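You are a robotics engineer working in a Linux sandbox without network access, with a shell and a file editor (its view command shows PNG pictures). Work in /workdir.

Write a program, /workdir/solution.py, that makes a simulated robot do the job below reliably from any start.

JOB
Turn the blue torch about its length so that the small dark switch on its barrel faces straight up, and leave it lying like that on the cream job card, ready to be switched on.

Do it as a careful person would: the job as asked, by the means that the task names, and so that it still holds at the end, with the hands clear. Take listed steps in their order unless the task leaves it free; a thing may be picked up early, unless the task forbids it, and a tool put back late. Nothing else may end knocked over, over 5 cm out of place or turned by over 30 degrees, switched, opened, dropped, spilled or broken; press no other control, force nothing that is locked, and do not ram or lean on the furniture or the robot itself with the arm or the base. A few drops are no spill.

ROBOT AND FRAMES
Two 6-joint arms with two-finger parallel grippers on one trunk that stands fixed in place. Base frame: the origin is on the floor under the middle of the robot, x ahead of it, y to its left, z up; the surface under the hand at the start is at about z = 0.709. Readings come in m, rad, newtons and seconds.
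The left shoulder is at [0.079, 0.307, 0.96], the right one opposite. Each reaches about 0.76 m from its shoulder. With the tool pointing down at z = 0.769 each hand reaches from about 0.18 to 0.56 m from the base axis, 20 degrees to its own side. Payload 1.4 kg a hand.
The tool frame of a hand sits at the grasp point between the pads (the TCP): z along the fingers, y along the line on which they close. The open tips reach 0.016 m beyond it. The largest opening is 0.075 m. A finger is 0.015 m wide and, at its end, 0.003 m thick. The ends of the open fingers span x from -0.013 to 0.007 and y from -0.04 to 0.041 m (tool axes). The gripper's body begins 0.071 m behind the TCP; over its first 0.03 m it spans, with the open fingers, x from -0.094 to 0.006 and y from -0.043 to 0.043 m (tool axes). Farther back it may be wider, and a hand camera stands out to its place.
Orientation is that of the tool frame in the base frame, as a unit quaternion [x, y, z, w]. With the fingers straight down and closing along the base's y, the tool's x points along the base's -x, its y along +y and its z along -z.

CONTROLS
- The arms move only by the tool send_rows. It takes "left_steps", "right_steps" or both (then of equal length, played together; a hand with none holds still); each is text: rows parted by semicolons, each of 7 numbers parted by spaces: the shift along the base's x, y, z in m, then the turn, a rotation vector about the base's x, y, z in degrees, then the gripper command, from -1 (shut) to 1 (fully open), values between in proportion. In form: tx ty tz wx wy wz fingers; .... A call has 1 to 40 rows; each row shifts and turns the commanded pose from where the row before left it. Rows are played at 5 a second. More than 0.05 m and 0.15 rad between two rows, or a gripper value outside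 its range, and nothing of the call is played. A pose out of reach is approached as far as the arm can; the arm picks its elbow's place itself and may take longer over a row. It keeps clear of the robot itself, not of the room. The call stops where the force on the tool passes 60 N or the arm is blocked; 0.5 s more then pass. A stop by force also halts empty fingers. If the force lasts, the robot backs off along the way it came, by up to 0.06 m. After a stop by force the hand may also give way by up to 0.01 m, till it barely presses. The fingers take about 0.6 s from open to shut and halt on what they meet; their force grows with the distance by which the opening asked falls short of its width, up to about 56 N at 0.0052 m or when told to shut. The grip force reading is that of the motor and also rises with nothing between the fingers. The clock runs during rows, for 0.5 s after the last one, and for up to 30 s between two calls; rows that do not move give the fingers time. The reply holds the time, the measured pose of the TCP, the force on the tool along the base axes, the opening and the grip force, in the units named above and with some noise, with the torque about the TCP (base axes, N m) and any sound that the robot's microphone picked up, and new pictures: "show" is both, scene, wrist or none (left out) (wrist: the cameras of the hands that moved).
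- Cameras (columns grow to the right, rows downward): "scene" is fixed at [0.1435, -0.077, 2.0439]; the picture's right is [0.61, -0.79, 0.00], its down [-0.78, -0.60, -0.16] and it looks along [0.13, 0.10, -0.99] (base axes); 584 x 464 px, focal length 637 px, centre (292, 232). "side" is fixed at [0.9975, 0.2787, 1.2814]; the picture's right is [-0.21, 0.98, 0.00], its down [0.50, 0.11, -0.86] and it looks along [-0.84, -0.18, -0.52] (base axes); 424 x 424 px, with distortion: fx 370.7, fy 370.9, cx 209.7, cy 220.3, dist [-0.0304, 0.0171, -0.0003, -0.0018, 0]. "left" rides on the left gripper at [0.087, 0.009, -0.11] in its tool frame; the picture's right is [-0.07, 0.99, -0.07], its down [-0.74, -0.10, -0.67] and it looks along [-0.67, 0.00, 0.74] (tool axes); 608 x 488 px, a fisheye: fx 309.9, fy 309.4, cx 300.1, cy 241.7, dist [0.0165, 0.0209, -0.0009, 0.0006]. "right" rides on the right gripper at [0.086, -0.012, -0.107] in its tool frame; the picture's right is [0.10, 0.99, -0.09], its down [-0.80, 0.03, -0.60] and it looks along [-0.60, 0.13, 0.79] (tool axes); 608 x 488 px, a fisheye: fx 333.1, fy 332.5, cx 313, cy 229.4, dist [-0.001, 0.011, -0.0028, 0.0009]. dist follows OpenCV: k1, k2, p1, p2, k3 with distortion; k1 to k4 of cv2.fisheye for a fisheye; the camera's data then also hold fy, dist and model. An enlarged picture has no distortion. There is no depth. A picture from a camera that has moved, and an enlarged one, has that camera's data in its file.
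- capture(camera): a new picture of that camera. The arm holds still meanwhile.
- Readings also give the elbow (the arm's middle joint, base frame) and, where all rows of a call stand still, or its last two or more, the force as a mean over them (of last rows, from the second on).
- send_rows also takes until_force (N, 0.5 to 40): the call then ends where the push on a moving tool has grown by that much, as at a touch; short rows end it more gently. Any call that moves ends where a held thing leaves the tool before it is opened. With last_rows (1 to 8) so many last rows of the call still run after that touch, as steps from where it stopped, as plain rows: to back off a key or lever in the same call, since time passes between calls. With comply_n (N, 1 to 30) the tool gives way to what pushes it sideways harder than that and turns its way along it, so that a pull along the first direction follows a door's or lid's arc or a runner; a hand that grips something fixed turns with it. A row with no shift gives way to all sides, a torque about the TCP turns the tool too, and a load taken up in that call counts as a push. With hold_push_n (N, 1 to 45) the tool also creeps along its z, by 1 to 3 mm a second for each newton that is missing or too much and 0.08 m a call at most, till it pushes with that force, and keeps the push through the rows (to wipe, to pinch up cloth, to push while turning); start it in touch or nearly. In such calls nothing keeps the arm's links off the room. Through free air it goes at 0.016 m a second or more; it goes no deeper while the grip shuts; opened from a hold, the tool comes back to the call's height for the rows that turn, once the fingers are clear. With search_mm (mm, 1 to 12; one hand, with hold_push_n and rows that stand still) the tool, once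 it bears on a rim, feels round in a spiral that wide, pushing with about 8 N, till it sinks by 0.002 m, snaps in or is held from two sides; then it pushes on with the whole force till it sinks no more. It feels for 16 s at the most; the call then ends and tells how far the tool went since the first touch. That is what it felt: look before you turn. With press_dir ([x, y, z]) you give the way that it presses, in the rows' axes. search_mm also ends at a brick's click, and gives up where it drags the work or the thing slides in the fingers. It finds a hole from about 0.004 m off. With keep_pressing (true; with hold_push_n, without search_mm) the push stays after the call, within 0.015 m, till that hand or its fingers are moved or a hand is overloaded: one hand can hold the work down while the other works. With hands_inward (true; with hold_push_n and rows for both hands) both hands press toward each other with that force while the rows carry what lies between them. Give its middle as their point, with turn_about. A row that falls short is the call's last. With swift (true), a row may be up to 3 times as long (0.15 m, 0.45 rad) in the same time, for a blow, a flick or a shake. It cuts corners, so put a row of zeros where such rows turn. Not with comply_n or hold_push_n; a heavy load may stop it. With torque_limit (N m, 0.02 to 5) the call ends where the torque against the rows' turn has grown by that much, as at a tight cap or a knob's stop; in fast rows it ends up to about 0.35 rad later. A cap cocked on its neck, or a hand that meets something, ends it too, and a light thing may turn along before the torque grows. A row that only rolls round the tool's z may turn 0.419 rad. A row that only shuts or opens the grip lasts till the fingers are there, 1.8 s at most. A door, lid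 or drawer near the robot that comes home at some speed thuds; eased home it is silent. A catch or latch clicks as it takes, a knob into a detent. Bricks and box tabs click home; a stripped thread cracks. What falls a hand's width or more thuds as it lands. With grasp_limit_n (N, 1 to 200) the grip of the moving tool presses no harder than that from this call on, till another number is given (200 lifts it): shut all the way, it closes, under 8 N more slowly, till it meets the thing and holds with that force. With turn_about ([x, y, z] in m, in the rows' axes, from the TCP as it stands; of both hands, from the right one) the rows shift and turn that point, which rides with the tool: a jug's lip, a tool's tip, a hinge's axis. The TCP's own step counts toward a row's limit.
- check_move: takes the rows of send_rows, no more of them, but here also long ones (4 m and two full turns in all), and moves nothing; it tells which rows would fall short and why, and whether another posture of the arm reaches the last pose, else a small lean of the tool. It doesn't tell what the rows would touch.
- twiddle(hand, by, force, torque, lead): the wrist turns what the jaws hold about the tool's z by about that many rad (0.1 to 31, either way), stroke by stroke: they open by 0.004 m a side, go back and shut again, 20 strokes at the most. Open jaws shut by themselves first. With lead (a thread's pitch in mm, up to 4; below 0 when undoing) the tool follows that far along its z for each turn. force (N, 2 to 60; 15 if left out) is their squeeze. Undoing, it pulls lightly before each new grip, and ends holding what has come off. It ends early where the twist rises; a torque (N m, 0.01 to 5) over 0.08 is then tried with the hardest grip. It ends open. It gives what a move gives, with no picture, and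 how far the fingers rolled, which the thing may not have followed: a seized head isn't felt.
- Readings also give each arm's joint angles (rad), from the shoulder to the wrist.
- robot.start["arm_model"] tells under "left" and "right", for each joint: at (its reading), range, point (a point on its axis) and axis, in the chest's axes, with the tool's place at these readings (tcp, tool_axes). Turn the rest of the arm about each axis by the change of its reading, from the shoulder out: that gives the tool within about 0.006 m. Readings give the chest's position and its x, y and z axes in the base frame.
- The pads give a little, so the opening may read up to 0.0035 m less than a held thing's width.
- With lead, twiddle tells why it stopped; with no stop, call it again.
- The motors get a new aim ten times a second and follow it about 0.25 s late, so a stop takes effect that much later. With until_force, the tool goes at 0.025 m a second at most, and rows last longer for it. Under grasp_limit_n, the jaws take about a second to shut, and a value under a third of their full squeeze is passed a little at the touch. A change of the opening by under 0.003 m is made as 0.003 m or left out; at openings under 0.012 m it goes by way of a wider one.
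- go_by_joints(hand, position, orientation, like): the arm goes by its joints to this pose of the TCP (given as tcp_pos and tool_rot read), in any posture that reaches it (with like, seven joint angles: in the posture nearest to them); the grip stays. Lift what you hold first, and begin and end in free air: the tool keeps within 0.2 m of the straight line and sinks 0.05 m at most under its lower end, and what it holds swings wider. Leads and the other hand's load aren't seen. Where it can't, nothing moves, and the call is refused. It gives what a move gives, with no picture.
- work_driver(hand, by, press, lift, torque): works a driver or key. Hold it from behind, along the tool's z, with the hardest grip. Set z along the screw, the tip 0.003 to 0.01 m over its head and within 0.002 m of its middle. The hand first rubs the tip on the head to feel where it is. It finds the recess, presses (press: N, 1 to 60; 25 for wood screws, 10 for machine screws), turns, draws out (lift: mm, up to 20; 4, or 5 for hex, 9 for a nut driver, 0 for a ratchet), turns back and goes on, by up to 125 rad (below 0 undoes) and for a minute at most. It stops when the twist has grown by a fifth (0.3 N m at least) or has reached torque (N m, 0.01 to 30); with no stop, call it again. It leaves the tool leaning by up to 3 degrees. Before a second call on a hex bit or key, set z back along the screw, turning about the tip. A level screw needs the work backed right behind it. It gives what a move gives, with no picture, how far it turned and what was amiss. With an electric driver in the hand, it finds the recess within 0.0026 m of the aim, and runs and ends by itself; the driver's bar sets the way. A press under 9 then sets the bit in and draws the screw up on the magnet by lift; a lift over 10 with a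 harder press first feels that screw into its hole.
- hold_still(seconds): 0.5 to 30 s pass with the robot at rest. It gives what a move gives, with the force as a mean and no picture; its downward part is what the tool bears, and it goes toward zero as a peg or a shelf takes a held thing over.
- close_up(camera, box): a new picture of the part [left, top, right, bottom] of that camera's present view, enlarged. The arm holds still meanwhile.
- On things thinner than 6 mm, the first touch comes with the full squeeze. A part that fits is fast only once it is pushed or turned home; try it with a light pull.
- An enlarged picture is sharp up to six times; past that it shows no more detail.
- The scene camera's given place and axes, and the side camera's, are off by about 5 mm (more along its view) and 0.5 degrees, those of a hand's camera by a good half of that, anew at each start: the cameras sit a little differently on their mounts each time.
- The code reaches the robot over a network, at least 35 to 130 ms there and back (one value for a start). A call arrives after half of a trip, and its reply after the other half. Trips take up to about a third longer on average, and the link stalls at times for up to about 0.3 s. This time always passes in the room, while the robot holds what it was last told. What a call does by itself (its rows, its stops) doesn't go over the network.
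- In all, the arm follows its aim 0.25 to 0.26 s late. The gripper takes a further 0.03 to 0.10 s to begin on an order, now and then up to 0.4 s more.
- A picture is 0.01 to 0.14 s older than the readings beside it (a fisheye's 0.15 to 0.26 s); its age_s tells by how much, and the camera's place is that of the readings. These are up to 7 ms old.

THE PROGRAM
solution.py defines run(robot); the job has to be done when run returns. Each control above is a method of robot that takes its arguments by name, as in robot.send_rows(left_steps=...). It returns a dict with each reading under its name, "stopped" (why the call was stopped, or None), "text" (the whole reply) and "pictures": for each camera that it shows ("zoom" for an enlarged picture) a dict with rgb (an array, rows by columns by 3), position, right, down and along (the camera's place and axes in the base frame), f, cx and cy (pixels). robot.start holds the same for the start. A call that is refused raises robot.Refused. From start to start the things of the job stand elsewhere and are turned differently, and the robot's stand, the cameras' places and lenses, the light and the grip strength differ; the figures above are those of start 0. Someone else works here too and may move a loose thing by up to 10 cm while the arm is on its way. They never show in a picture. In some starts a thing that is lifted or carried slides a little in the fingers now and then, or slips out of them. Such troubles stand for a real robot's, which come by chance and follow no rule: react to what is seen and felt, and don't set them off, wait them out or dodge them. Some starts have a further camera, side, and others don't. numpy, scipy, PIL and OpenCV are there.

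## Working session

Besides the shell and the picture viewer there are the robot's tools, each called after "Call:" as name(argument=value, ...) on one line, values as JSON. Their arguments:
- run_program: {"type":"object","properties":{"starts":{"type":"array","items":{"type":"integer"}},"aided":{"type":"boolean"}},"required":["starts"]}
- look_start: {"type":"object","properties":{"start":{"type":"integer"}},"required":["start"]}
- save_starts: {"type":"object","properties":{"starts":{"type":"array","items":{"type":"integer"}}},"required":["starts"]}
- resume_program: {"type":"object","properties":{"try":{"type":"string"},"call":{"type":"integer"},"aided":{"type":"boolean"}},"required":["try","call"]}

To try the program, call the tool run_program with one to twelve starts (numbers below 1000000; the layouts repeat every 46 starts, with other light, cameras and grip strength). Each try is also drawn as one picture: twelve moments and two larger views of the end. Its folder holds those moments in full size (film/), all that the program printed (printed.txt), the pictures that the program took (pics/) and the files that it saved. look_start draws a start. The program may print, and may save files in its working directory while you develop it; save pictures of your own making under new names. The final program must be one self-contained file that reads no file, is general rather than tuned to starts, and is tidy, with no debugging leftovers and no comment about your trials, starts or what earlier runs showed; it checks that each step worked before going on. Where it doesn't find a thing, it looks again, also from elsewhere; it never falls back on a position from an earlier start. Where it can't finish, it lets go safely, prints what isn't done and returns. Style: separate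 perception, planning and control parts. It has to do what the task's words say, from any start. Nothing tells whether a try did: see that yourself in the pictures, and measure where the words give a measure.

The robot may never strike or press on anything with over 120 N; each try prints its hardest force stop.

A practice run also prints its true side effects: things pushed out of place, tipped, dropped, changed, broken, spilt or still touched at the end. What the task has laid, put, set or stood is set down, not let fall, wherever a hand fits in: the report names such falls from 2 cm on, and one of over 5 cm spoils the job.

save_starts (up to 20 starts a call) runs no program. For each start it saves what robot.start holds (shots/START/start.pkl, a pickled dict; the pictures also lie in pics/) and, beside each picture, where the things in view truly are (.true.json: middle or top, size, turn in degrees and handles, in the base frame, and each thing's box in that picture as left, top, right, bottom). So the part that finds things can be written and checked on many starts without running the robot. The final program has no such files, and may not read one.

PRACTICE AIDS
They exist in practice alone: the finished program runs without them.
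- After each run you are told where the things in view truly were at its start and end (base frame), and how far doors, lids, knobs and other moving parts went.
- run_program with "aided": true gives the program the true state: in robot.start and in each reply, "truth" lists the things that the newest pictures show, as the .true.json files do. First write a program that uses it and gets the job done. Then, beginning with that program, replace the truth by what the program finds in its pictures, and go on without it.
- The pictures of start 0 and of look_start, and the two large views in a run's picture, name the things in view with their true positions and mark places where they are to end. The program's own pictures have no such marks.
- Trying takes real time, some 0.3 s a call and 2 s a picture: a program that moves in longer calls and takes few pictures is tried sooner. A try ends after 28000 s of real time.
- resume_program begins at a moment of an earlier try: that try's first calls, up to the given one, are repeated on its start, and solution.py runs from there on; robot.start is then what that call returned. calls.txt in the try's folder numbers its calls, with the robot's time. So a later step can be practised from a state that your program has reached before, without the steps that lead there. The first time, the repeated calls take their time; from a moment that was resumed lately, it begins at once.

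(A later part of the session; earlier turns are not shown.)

View /workdir/dev/d.png

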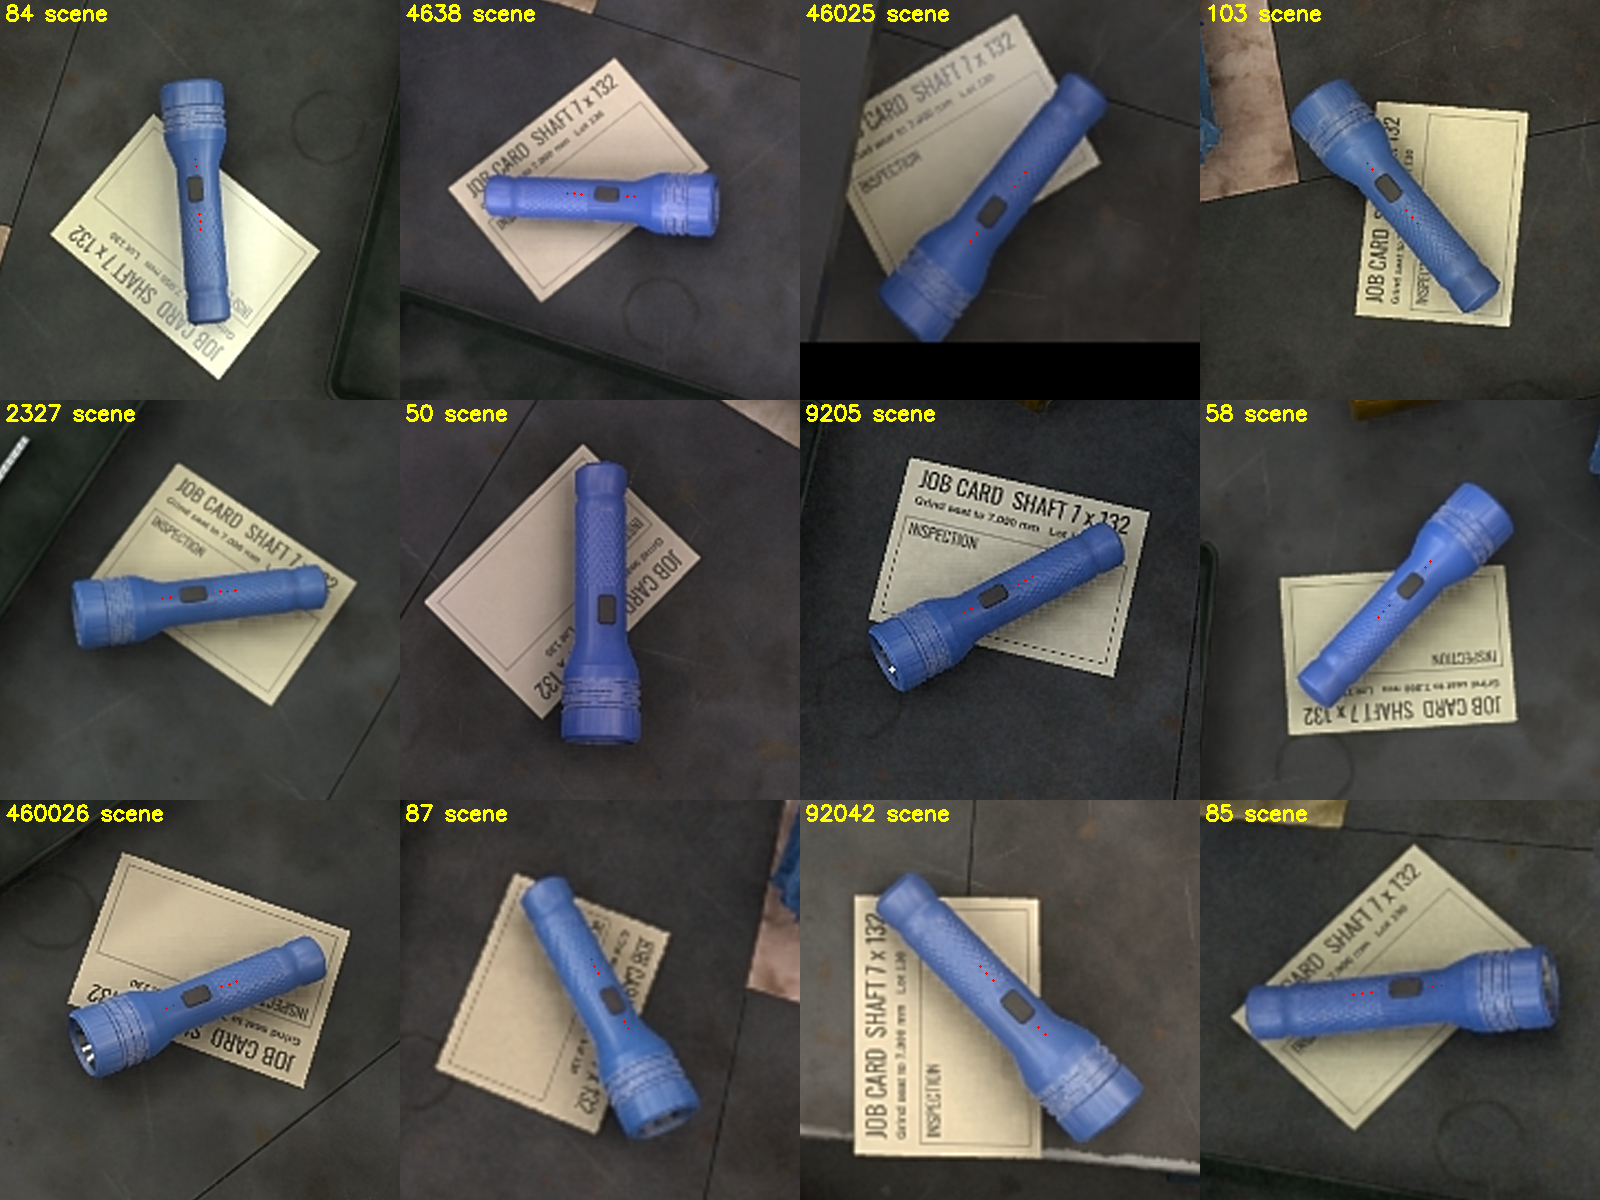

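```bash
cd /workdir && for s in 84 4638 46025 103 2327 50 9205 58 460026 87 92042 85; do echo "== $s"; cat runs/041_start$s/printed.txt | cut -c1-160 | sort | uniq -c | sort -rn | head -8; tail -1 runs/041_start$s/calls.txt | cut -c1-100; done; ls runs/041_start87 runs/041_start87/film; sed -n 190,310p runs/041_start87/calls.txt | cut -c1-110 | head -130
```

```text
== 84
      1 The torch lies on the card with its switch straight up.
445 620.8 s capture
== 4638
      1 The torch lies on the card with its switch straight up.
237 364.6 s capture
== 46025
      1 The torch lies on the card with its switch straight up.
281 431.7 s capture
== 103
      1 The torch lies on the card with its switch straight up.
184 284.2 s capture
== 2327
      1 The torch lies on the card with its switch straight up.
120 187.1 s capture
== 50
      4 Setback: the right arm stopped: stopped in row 5 (right hand): the held thing left the tool; the commanded pose is now the measured one.
      1 The torch lies on the card with its switch straight up.
      1 Setback: the right arm stopped: stopped in row 4 (right hand): the held thing left the tool; the commanded pose is now the measured one.
1176 1541.8 s capture
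== 9205
      1 The torch lies on the card with its switch straight up.
184 281.2 s capture
== 58
      1 The torch lies on the card with its switch straight up.
517 704.3 s capture
== 460026
      1 The torch lies on the card with its switch straight up.
207 300.7 s capture
== 87
      2 Setback: the right arm did not get where it was sent.
      1 The torch lies on the card with its switch straight up.
      1 Setback: the torch is not under the fingers.
336 490.0 s capture
== 92042
      1 The torch lies on the card with its switch straight up.
      1 Setback: the right arm stopped: stopped in row 5 (right hand): the held thing left the tool; the commanded pose is now the measured one.
200 305.8 s capture
== 85
      2 Setback: the fingers did not get down round the torch.
      1 The torch lies on the card with its switch straight up.
245 349.4 s capture
runs/041_start87:
calls.txt
film
film.png
pics
printed.txt
solution.py

runs/041_start87/film:
00_0s.png
01_22s.png
02_61s.png
03_82s.png
04_101s.png
05_142s.png
06_178s.png
07_237s.png
08_291s.png
09_360s.png
10_484s.png
11_490s.png
190 284.9 s send_rows
191 286.1 s send_rows
192 287.2 s send_rows
193 288.4 s send_rows
194 289.6 s send_rows
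195 290.9 s send_rows
196 292.1 s send_rows
197 293.2 s send_rows
198 294.4 s send_rows
199 295.5 s send_rows
200 295.6 s capture
201 296.1 s check_move
202 297.6 s send_rows
203 299.2 s send_rows
204 300.8 s send_rows
205 302.3 s send_rows
206 303.9 s send_rows
207 305.4 s send_rows
208 307.0 s send_rows
209 308.5 s send_rows
210 310.1 s send_rows
211 311.6 s send_rows
212 313.2 s send_rows
213 314.8 s send_rows
214 316.3 s send_rows
215 317.9 s send_rows
216 319.4 s send_rows
217 321.0 s send_rows
218 322.5 s send_rows
219 324.1 s send_rows
220 324.1 s capture
221 327.6 s send_rows
222 328.8 s send_rows
223 329.9 s send_rows
224 331.1 s send_rows
225 332.2 s send_rows
226 333.4 s send_rows
227 334.5 s send_rows
228 335.7 s send_rows
229 336.8 s send_rows
230 338.0 s send_rows
231 339.1 s send_rows
232 340.3 s send_rows
233 341.4 s send_rows
234 342.6 s send_rows
235 343.8 s send_rows
236 345.1 s send_rows
237 346.2 s send_rows
238 347.4 s send_rows
239 348.6 s send_rows
240 348.6 s capture
241 349.8 s send_rows
242 349.8 s capture
243 351.2 s send_rows
244 351.3 s capture
245 352.9 s send_rows
246 352.9 s capture
247 354.1 s send_rows
248 354.1 s capture
249 355.3 s send_rows
250 355.4 s capture
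251 356.6 s send_rows
252 356.6 s capture
253 357.8 s send_rows
254 357.8 s capture
255 359.0 s send_rows
256 359.0 s capture
257 360.2 s send_rows
258 361.4 s send_rows
259 363.5 s send_rows
260 364.7 s send_rows
261 364.7 s capture
262 369.9 s send_rows
263 370.0 s capture
264 371.8 s check_move
265 378.6 s send_rows
266 383.7 s send_rows
267 385.3 s send_rows
268 385.4 s capture
269 387.1 s check_move
270 392.9 s send_rows
271 392.9 s capture
272 394.9 s send_rows
273 396.7 s send_rows
274 397.8 s send_rows
275 399.0 s send_rows
276 399.0 s capture
277 400.4 s send_rows
278 401.6 s send_rows
279 402.8 s send_rows
280 403.9 s send_rows
281 405.1 s send_rows
282 406.2 s send_rows
283 407.4 s send_rows
284 408.5 s send_rows
285 409.7 s send_rows
286 410.8 s send_rows
287 412.0 s send_rows
288 413.1 s send_rows
289 414.5 s send_rows
290 416.3 s send_rows
291 417.4 s send_rows
292 418.6 s send_rows
293 419.7 s send_rows
294 420.9 s send_rows
295 422.1 s send_rows
296 423.2 s send_rows
297 424.4 s send_rows
298 425.5 s send_rows
299 426.7 s send_rows
300 427.8 s send_rows
301 429.0 s send_rows
302 430.1 s send_rows
303 431.3 s send_rows
304 432.4 s send_rows
305 433.6 s send_rows
306 434.7 s send_rows
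307 434.8 s capture
308 435.1 s check_move
309 436.9 s send_rows
310 438.4 s send_rows
```

```bash
cd /workdir && ls -la src && wc -l src/*.py && sed -n 1,420p solution.py
```

```text
total 96
drwxr-xr-x 2 agent agent  4096 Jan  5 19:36 .
drwxr-xr-x 8 agent agent  4096 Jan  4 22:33 ..
-rw-r--r-- 1 agent agent  5415 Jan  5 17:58 p0_geometry.py
-rw-r--r-- 1 agent agent 28892 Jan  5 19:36 p1_perception.py
-rw-r--r-- 1 agent agent 17061 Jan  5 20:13 p2_planning.py
-rw-r--r-- 1 agent agent  8028 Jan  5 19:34 p3_control.py
-rw-r--r-- 1 agent agent 18952 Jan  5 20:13 p4_job.py
  132 src/p0_geometry.py
  603 src/p1_perception.py
  330 src/p2_planning.py
  180 src/p3_control.py
  396 src/p4_job.py
 1641 total
"""Lay the blue torch on the cream job card with its switch facing straight up.

Perception finds the torch, its switch, the card and the obstacles, and calibrates the hands against them.
Planning chooses grasps and placements that roll the switch toward the top. Control moves the soft arms.
The job looks, picks the torch up and puts it down again until the switch is seen to stay on top.
"""

from collections import Counter
from contextlib import suppress
from dataclasses import dataclass, replace

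import cv2
import numpy as np
from scipy import ndimage
from scipy.optimize import least_squares
from scipy.spatial.transform import Rotation

# ======================================================================
# Geometry. Poses are 4 x 4 matrices; most functions take stacks of them.
# ======================================================================

DEG = np.pi / 180
X, Y, Z = np.eye(3)
SIDES = {"left": 1, "right": -1}
REAL_JOINTS = [0, 1, 3, 4, 5, 6]
FINGERS_DOWN = np.diag([-1.0, 1.0, -1.0, 1.0])
TIP_REACH = 0.016
FULL_OPENING = 0.075


def wrap(angle):
    return (angle + np.pi) % (2 * np.pi) - np.pi


def norm(vectors):
    return np.linalg.norm(vectors, axis=-1)


def unit(vectors):
    return vectors / (norm(vectors)[..., None] + 1e-12)


def angle_about(axis, start, end):
    """Signed angle from start to end, seen along axis."""
    along = (start * end).sum(-1) - (start @ axis) * (end @ axis)
    return np.arctan2(np.cross(start, end) @ axis, along)


def shift(x=0.0, y=0.0, z=0.0):
    offset = np.stack(np.broadcast_arrays(x, y, z), -1)
    pose = np.tile(np.eye(4), offset.shape[:-1] + (1, 1))
    pose[..., :3, 3] = offset
    return pose


def turn(axis, angle, point=(0.0, 0.0, 0.0)):
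    x, y, z = axis
    twist = np.array([[0, -z, y, 0], [z, 0, -x, 0], [-y, x, 0, 0], [0, 0, 0, 0.0]])
    twist[:3, 3] = -twist[:3, :3] @ point
    angle = np.asarray(angle)[..., None, None]
    return np.eye(4) + np.sin(angle) * twist + (1 - np.cos(angle)) * (twist @ twist)


def make_pose(position, rotation):
    pose = np.eye(4)
    pose[:3, :3], pose[:3, 3] = rotation.as_matrix(), position
    return pose


def apply(pose, points):
    return points @ np.swapaxes(pose[..., :3, :3], -1, -2) + pose[..., None, :3, 3]


class Arm:
    """Kinematics of one arm: a swivel, three parallel hinges and a two-axis wrist."""

    def __init__(self, start, side):
        model = start["arm_model"][side]
        chest = np.array(start["chest position"])
        self.side = side
        self.zero = np.array(model["at"])[REAL_JOINTS]
        self.limits = np.array(model["range"])[REAL_JOINTS]
        self.axes = unit(np.array(model["axis"])[REAL_JOINTS])
        self.points = np.array(model["point"])[REAL_JOINTS] + chest
        self.tool = make_pose(model["tcp"] + chest, Rotation.from_matrix(np.transpose(model["tool_axes"])))
        self.wrist = self.points[4] + self.axes[4] * ((self.points[5] - self.points[4]) @ self.axes[4])

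    def pose(self, joints):
        pose = self.tool
        for i in reversed(range(6)):
            pose = turn(self.axes[i], joints[..., i] - self.zero[i], self.points[i]) @ pose
        return pose

    def jacobian(self, joints, point=(0.0, 0.0, 0.0)):
        """How a point, given in the tool frame, moves with each joint."""
        return apply(self.pose(joints + 1e-4 * np.eye(6)) - self.pose(joints), np.array([point]))[:, 0].T / 1e-4

    def _in_plane(self, vectors):
        """Vectors as complex numbers that the hinges turn by a phase."""
        return vectors @ Z + 1j * (vectors @ np.cross(self.axes[1], Z))

    def _bend_at_zero(self):
        upper, fore = self._in_plane(np.diff(self.points[1:4], axis=0))
        return np.angle(fore / upper)

    def solve(self, pose):
        """Elbow-up joint angles for a tool pose; slack() tells whether they are usable."""
        axes, points = self.axes, self.points
        motion = pose @ np.linalg.inv(self.tool)
        wrist = apply(motion, self.wrist[None])[..., 0, :]
        swivel = angle_about(axes[0], self.wrist - points[0], wrist - points[0])
        motion = turn(axes[0], -swivel, points[0]) @ motion
        wrist = apply(motion, self.wrist[None])[..., 0, :]
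        last_axis = motion[..., :3, :3] @ axes[5]
        pitch = np.angle(self._in_plane(last_axis) / self._in_plane(axes[5]))
        upper, fore = self._in_plane(np.diff(points[1:4], axis=0))
        span = self._in_plane(wrist - points[1]) - self._in_plane(self.wrist - points[3]) * np.exp(1j * pitch)
        cosine = (abs(span) ** 2 - abs(upper) ** 2 - abs(fore) ** 2) / (2 * abs(upper * fore))
        elbow = np.arccos(np.clip(cosine, -1, 1)) - self._bend_at_zero()
        shoulder = np.angle(span / (upper + fore * np.exp(1j * elbow)))
        motion = turn(axes[1], -pitch) @ motion
        sway = angle_about(axes[4], axes[5], motion[..., :3, :3] @ axes[5])
        motion = turn(axes[4], -sway) @ motion
        spin = angle_about(axes[5], axes[4], motion[..., :3, :3] @ axes[4])
        return self.zero + np.stack([swivel, shoulder, elbow, pitch - shoulder - elbow, sway, spin], -1)

    def slack(self, joints):
        """Angle left before a joint meets its end or the elbow is all but straight."""
        to_ends = np.minimum(joints - self.limits[:, 0], self.limits[:, 1] - joints).min(-1)
        return np.minimum(to_ends, joints[..., 2] - self.zero[2] + self._bend_at_zero() - 0.2)


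# ======================================================================
# Perception
# ======================================================================

# Outline of the torch, in torch lengths: (distance from the lens, radius).
PROFILE = np.array([
    (0, 0), (0, 0.118), (0.012, 0.132), (0.225, 0.132), (0.26, 0.127), (0.365, 0.09),
    (0.85, 0.09), (0.87, 0.085), (0.895, 0.092), (0.98, 0.092), (0.997, 0.065), (1, 0)])
RESTING_HEIGHT = 0.119
RESTING_PITCH = 3 * DEG
USUAL_LENGTH = 0.165
USUAL_HAND_HEIGHT = 0.22
USUAL_CARD = np.array([0.148, 0.105])
SWITCH_SPAN = (0.41, 0.52)
ROLLS = np.arange(-180, 180, 2) * DEG
SEARCH_RADIUS = 1.0
RIM_HEIGHT = 0.036


@dataclass
class Torch:
    """Its x runs from lens to tail; roll is the switch's angle from straight up about x."""
    centre: np.ndarray
    yaw: float
    pitch: float
    length: float
    roll: float = 0.0

    @classmethod
    def at(cls, pose, length):
        yaw, pitch, roll = Rotation.from_matrix(pose[:3, :3]).as_euler("ZYX")
        return cls(pose[:3, 3], yaw, pitch, length, roll)

    def level_pose(self):
        return shift(*self.centre) @ turn(Z, self.yaw) @ turn(Y, self.pitch)

    def pose(self):
        return self.level_pose() @ turn(X, self.roll)

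    def axis_points(self, stations):
        return apply(self.level_pose(), np.outer(np.subtract(stations, 0.5) * self.length, X))

    def landmarks(self):
        return self.axis_points([0, 1])

    def is_near(self, other, distance):
        return norm(self.landmarks() - other.landmarks()).max() < distance and abs(wrap(self.roll - other.roll)) < 0.25


@dataclass
class Card:
    """Its x runs along the long side; it lies on the bench, so it also gives the bench's height."""
    centre: np.ndarray
    yaw: float
    size: np.ndarray

    @classmethod
    def between(cls, corners):
        """From four corners in the order of landmarks()."""
        along = (corners[0] + corners[3] - corners[1] - corners[2]) / 2
        across = (corners[0] + corners[1] - corners[2] - corners[3]) / 2
        return cls(corners.mean(0), np.arctan2(along[1], along[0]), norm(np.array([along, across])))

    def pose(self):
        return shift(*self.centre) @ turn(Z, self.yaw)

    def landmarks(self):
        signs = np.array([(1, 1, 0), (-1, 1, 0), (-1, -1, 0), (1, -1, 0)])
        return apply(self.pose(), signs * np.append(self.size, 0) / 2)

    def inward(self, edge):
        """The direction onto the card across one of its long edges, which are called 1 and -1."""
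        return np.multiply.outer(edge, self.pose()[:3, 1])

    def margin(self, points):
        """How far points lie inside the card's edge, seen from above."""
        local = (points - self.centre) @ self.pose()[:3, :2]
        return (self.size / 2 - abs(local)).min(-1)


class View:
    """One picture with its lens model and its colours measured against the grey of the room."""

    def __init__(self, camera, picture, joints=None):
        self.camera, self.joints = camera, joints
        axes = np.column_stack([picture["right"], picture["down"], picture["along"]])
        self.read_pose = self.pose = make_pose(picture["position"], Rotation.from_matrix(axes))
        self.focal = np.array([picture["f"], picture.get("fy", picture["f"])])
        self.middle = np.array([picture["cx"], picture["cy"]]) - 0.5
        self.fisheye = picture.get("model") == "fisheye"
        self.distortion = np.array(picture.get("dist", np.zeros(5)), float)

        image = cv2.GaussianBlur(picture["rgb"].astype(np.float32), (0, 0), 0.7)
        self.extent = np.array(image.shape[1::-1])
        samples = image[::3, ::3].reshape(-1, 3) + 1
        grey = np.median(samples, 0)
        for spread in (0.3, 0.15):
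            ratio = samples / grey
            plain = (np.ptp(ratio, axis=1) <= spread * ratio.max(1)) & (abs(ratio.mean(1) - 1.3) < 0.6)
            grey = np.median(samples[plain], 0) if plain.any() else grey
        red, green, blue = np.moveaxis(image / grey, -1, 0)
        self.light = (red + green) / 2
        self.blue = blue - red
        self.tint = self.blue / (blue + red + 0.3)
        self.pink = (red - green) / (red + green + 0.3)
        self.teal = (green - red) / np.maximum(self.blue, 0.01)

    def _distort(self, flat):
        x, y = np.moveaxis(flat, -1, 0)
        square = x * x + y * y
        if self.fisheye:
            return flat * np.polyval([*self.distortion[::-1], 1], square)[..., None]
        k1, k2, p1, p2, k3 = self.distortion
        gain = np.polyval([k3, k2, k1, 1], np.minimum(square, 1)) + 2 * (p1 * y + p2 * x)
        return flat * gain[..., None] + square[..., None] * [p2, p1]

    def rays(self, pixels):
        """Unit rays through pixels, in the camera's axes."""
        flat = seen = (pixels - self.middle) / self.focal
        for _ in range(12):
            flat = flat + 0.7 * (seen - self._distort(flat))
        angle = (norm(flat) if self.fisheye else np.arctan(norm(flat)))[..., None]
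        return np.concatenate([unit(flat) * np.sin(angle), np.cos(angle)], -1)

    def bearings(self, points):
        return unit((points - self.pose[:3, 3]) @ self.pose[:3, :3])

    def project(self, points):
        rays = self.bearings(points)
        angle = np.minimum(np.arctan2(norm(rays[..., :2]), rays[..., 2]), 1.5)[..., None]
        flat = unit(rays[..., :2]) * (angle if self.fisheye else np.tan(angle))
        return self._distort(flat) * self.focal + self.middle

    def on_plane(self, pixels, height):
        rays = self.rays(pixels) @ self.pose[:3, :3].T
        return self.pose[:3, 3] + rays * (height - self.pose[2, 3]) / np.minimum(rays[..., 2:], -0.05)

    def pixel_size(self, point):
        return norm(point - self.pose[:3, 3]) / self.focal[0]

    def frames(self, pixels, border=4):
        return ((pixels >= border) & (pixels < self.extent - border)).all(-1)


def sample(image, pixels):
    return ndimage.map_coordinates(image, [pixels[..., 1], pixels[..., 0]], order=1, mode="nearest")


def blobs(mask, least):
    """The connected parts of a mask that have at least so many pixels."""
    labels, _ = ndimage.label(mask)
    return [labels == label for label in np.flatnonzero(np.bincount(labels.ravel()) >= least) if label]


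def outline(view, mask, strength):
    """Sub-pixel points, with tangents, where strength falls off at the rim of a mask."""
    points, tangents = [np.zeros((0, 2))], [np.zeros((0, 2))]
    steps = np.arange(-3, 3.1, 0.5)
    for contour in cv2.findContours(mask.astype(np.uint8), cv2.RETR_EXTERNAL, cv2.CHAIN_APPROX_NONE)[0]:
        rim = contour[:, 0].astype(float)
        if len(rim) < 30:
            continue
        tangent = unit(ndimage.gaussian_filter1d(rim, 2.5, axis=0, order=1, mode="wrap"))
        outward = tangent[:, ::-1] * [-1, 1]
        fall = -np.diff(sample(strength, rim[:, None] + steps[:, None] * outward[:, None]))
        weight = np.maximum(fall, 0) ** 2 + 1e-12
        edge = rim + outward * (weight @ (steps[1:] - 0.25) / weight.sum(1))[:, None]
        points.append(edge[view.frames(rim)])
        tangents.append(tangent[view.frames(rim)])
    return np.concatenate(points), np.concatenate(tangents)


def profile_distances(step=0.004):
    """Table of the signed distance to PROFILE, for stations from -1 to 2 and radii up to 1."""
    grid = np.stack(np.meshgrid(np.arange(-1, 2, step), np.arange(0, 1, step), indexing="ij"), -1)
    distance = np.full(grid.shape[:2], np.inf)
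    for start, stretch in zip(PROFILE, np.diff(PROFILE, axis=0)):
        share = np.clip((grid - start) @ stretch / (stretch @ stretch), 0, 1)
        distance = np.minimum(distance, norm(grid - start - share[..., None] * stretch))
    inside = grid[..., 1] < np.interp(grid[..., 0], *PROFILE[1:].T, left=0)
    table = np.where(inside, -distance, distance)
    return lambda station, radius: sample(table, np.stack([radius, station + 1], -1) / step)


DISTANCE_TO_PROFILE = profile_distances()


def silhouette_gaps(view, rays, torch):
    """By how many pixels each ray passes outside the torch (below zero: inside)."""
    camera = np.linalg.inv(torch.level_pose()) @ view.pose
    origin, rays = camera[:3, 3] / torch.length + X / 2, rays @ camera[:3, :3].T
    crossing = -(rays[:, 1:] @ origin[1:]) / ((rays[:, 1:] ** 2).sum(1) + 1e-9)
    nearest = np.outer(np.clip(origin[0] + crossing * rays[:, 0], 0, 1), X)
    depth, span = ((nearest - origin) * rays).sum(1), 0.35
    for count in (25, 9, 9):
        depths = depth[:, None] + np.linspace(-span, span, count)
        points = origin + depths[..., None] * rays[:, None]
        gaps = DISTANCE_TO_PROFILE(points[..., 0], norm(points[..., 1:]))
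        depth, span = depths[np.arange(len(rays)), gaps.argmin(1)], span * 2 / (count - 1)
    return gaps.min(1) / np.maximum(depth, 0.2) * view.focal[0]


def fit_torch(view, rays, guess):
    """Fit the torch's silhouette to outline rays; gives the torch and a score of at most 1.

    Rays inside the silhouette may come from what hides the torch, so they count far less than rays outside.
    """
    def build(values):
        return replace(guess, centre=guess.centre + values[:3], yaw=guess.yaw + values[3],
                       pitch=guess.pitch + values[4])

    def residuals(values, scale):
        gaps = silhouette_gaps(view, rays, build(values)) / scale
        return np.append(gaps / (1 + gaps ** 2) ** np.where(gaps > 0, 0.25, 0.5), values[4] / (2 * DEG))

    pixels = guess.length / view.pixel_size(guess.centre)
    tolerance = 0.7 + 0.004 * pixels
    values = np.zeros(5)
    for scale in (0.15 * pixels, 0.03 * pixels, 0.7 * tolerance):
        values = least_squares(residuals, values, args=(scale,), x_scale=[0.01] * 3 + [0.1] * 2,
                               ftol=1e-3, max_nfev=20).x
    torch = build(values)
    gaps = silhouette_gaps(view, rays, torch)
    return torch, np.mean(abs(gaps) < tolerance) - 2 * np.mean(gaps > 2 * tolerance)


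def greener_parts(view, blob):
    """Where a blue blob runs on into a greener thing behind it."""
    teal = cv2.medianBlur(view.teal, 5)
    excess = blob * (teal - np.percentile(teal[blob], 15))
    cores = ndimage.binary_opening(excess > 0.13, iterations=3)
    return ndimage.binary_dilation(cores, iterations=30, mask=excess > 0.09)


def blue_blobs(view):
    """Patches of the torch's blue, which is lighter and less green than the blue of crates and bins."""
    for blob in blobs(ndimage.binary_opening((view.tint > 0.14) & (view.teal < 0.6) & (view.blue > 0.2)), 150):
        strength = np.percentile(view.blue[blob], 75)
        if strength > 0.5:
            bright = ndimage.binary_opening(blob & ~greener_parts(view, blob) & (view.blue > 0.3 * strength))
            yield from blobs(ndimage.binary_fill_holes(ndimage.binary_closing(bright, iterations=2)), 150)


def outline_rays(view, blob):
    edge, _ = outline(view, blob, view.blue)
    return view.rays(edge[::len(edge) // 120 + 1])


def covered_share(view, blob, torch):
    """How much of the torch's length falls on the blob."""
    pixels = view.project(torch.axis_points(np.linspace(0.08, 0.97, 20)))
    return np.mean(view.frames(pixels, 0) & (sample(blob.astype(np.float32), pixels) > 0.5))


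def find_torch(view, bench, length, least_score=0.6):
    """The blue shape in a view that has the outline and about the size of the lying torch."""
    best, best_score = None, least_score
    height = bench + 0.03
    for blob in blue_blobs(view):
        area = view.on_plane(np.argwhere(blob)[::5, ::-1], height)
        middle = area.mean(0)
        along, across = np.linalg.svd(area - middle, full_matrices=False)[2][:2]
        reach = (area - middle) @ along
        rays = outline_rays(view, blob)
        slender = 0.6 < np.ptp(reach) / length < 1.7 and np.ptp(area @ across) < 0.7 * length
        if not slender or len(rays) < 40 or np.median(view.teal[blob]) > 0.42 or norm(middle[:2]) > SEARCH_RADIUS:
            continue
        middle = middle + along * (reach.max() + reach.min()) / 2
        for tail in (along, -along):
            torch, score = fit_torch(view, rays, Torch(middle, np.arctan2(tail[1], tail[0]), RESTING_PITCH, length))
            nearness = (view.pose[2, 3] - torch.centre[2]) / (view.pose[2, 3] - height)
            if score > best_score and 0.65 < nearness < 1.5 and covered_share(view, blob, torch) >= 0.85:
                best, best_score = torch, score
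    return best


def track_torch(view, expected, least_score=0.5):
    """The torch where it is about as expected, also if fingers or the picture's edge hide part of it."""
    parts = [blob for blob in blue_blobs(view) if covered_share(view, blob, expected) > 0]
    if not parts:
        return None
    blob = np.any(parts, axis=0)
    edge, tangents = (part[::len(part) // 250 + 1] for part in outline(view, blob, view.blue))
    rays, beyond = view.rays(edge), view.rays(edge + tangents[:, ::-1] * [-1, 1])
    near = silhouette_gaps(view, rays, expected) * view.pixel_size(expected.centre) < 0.025
    if near.sum() < 40:
        return None
    torch, _ = fit_torch(view, rays[near], expected)
```

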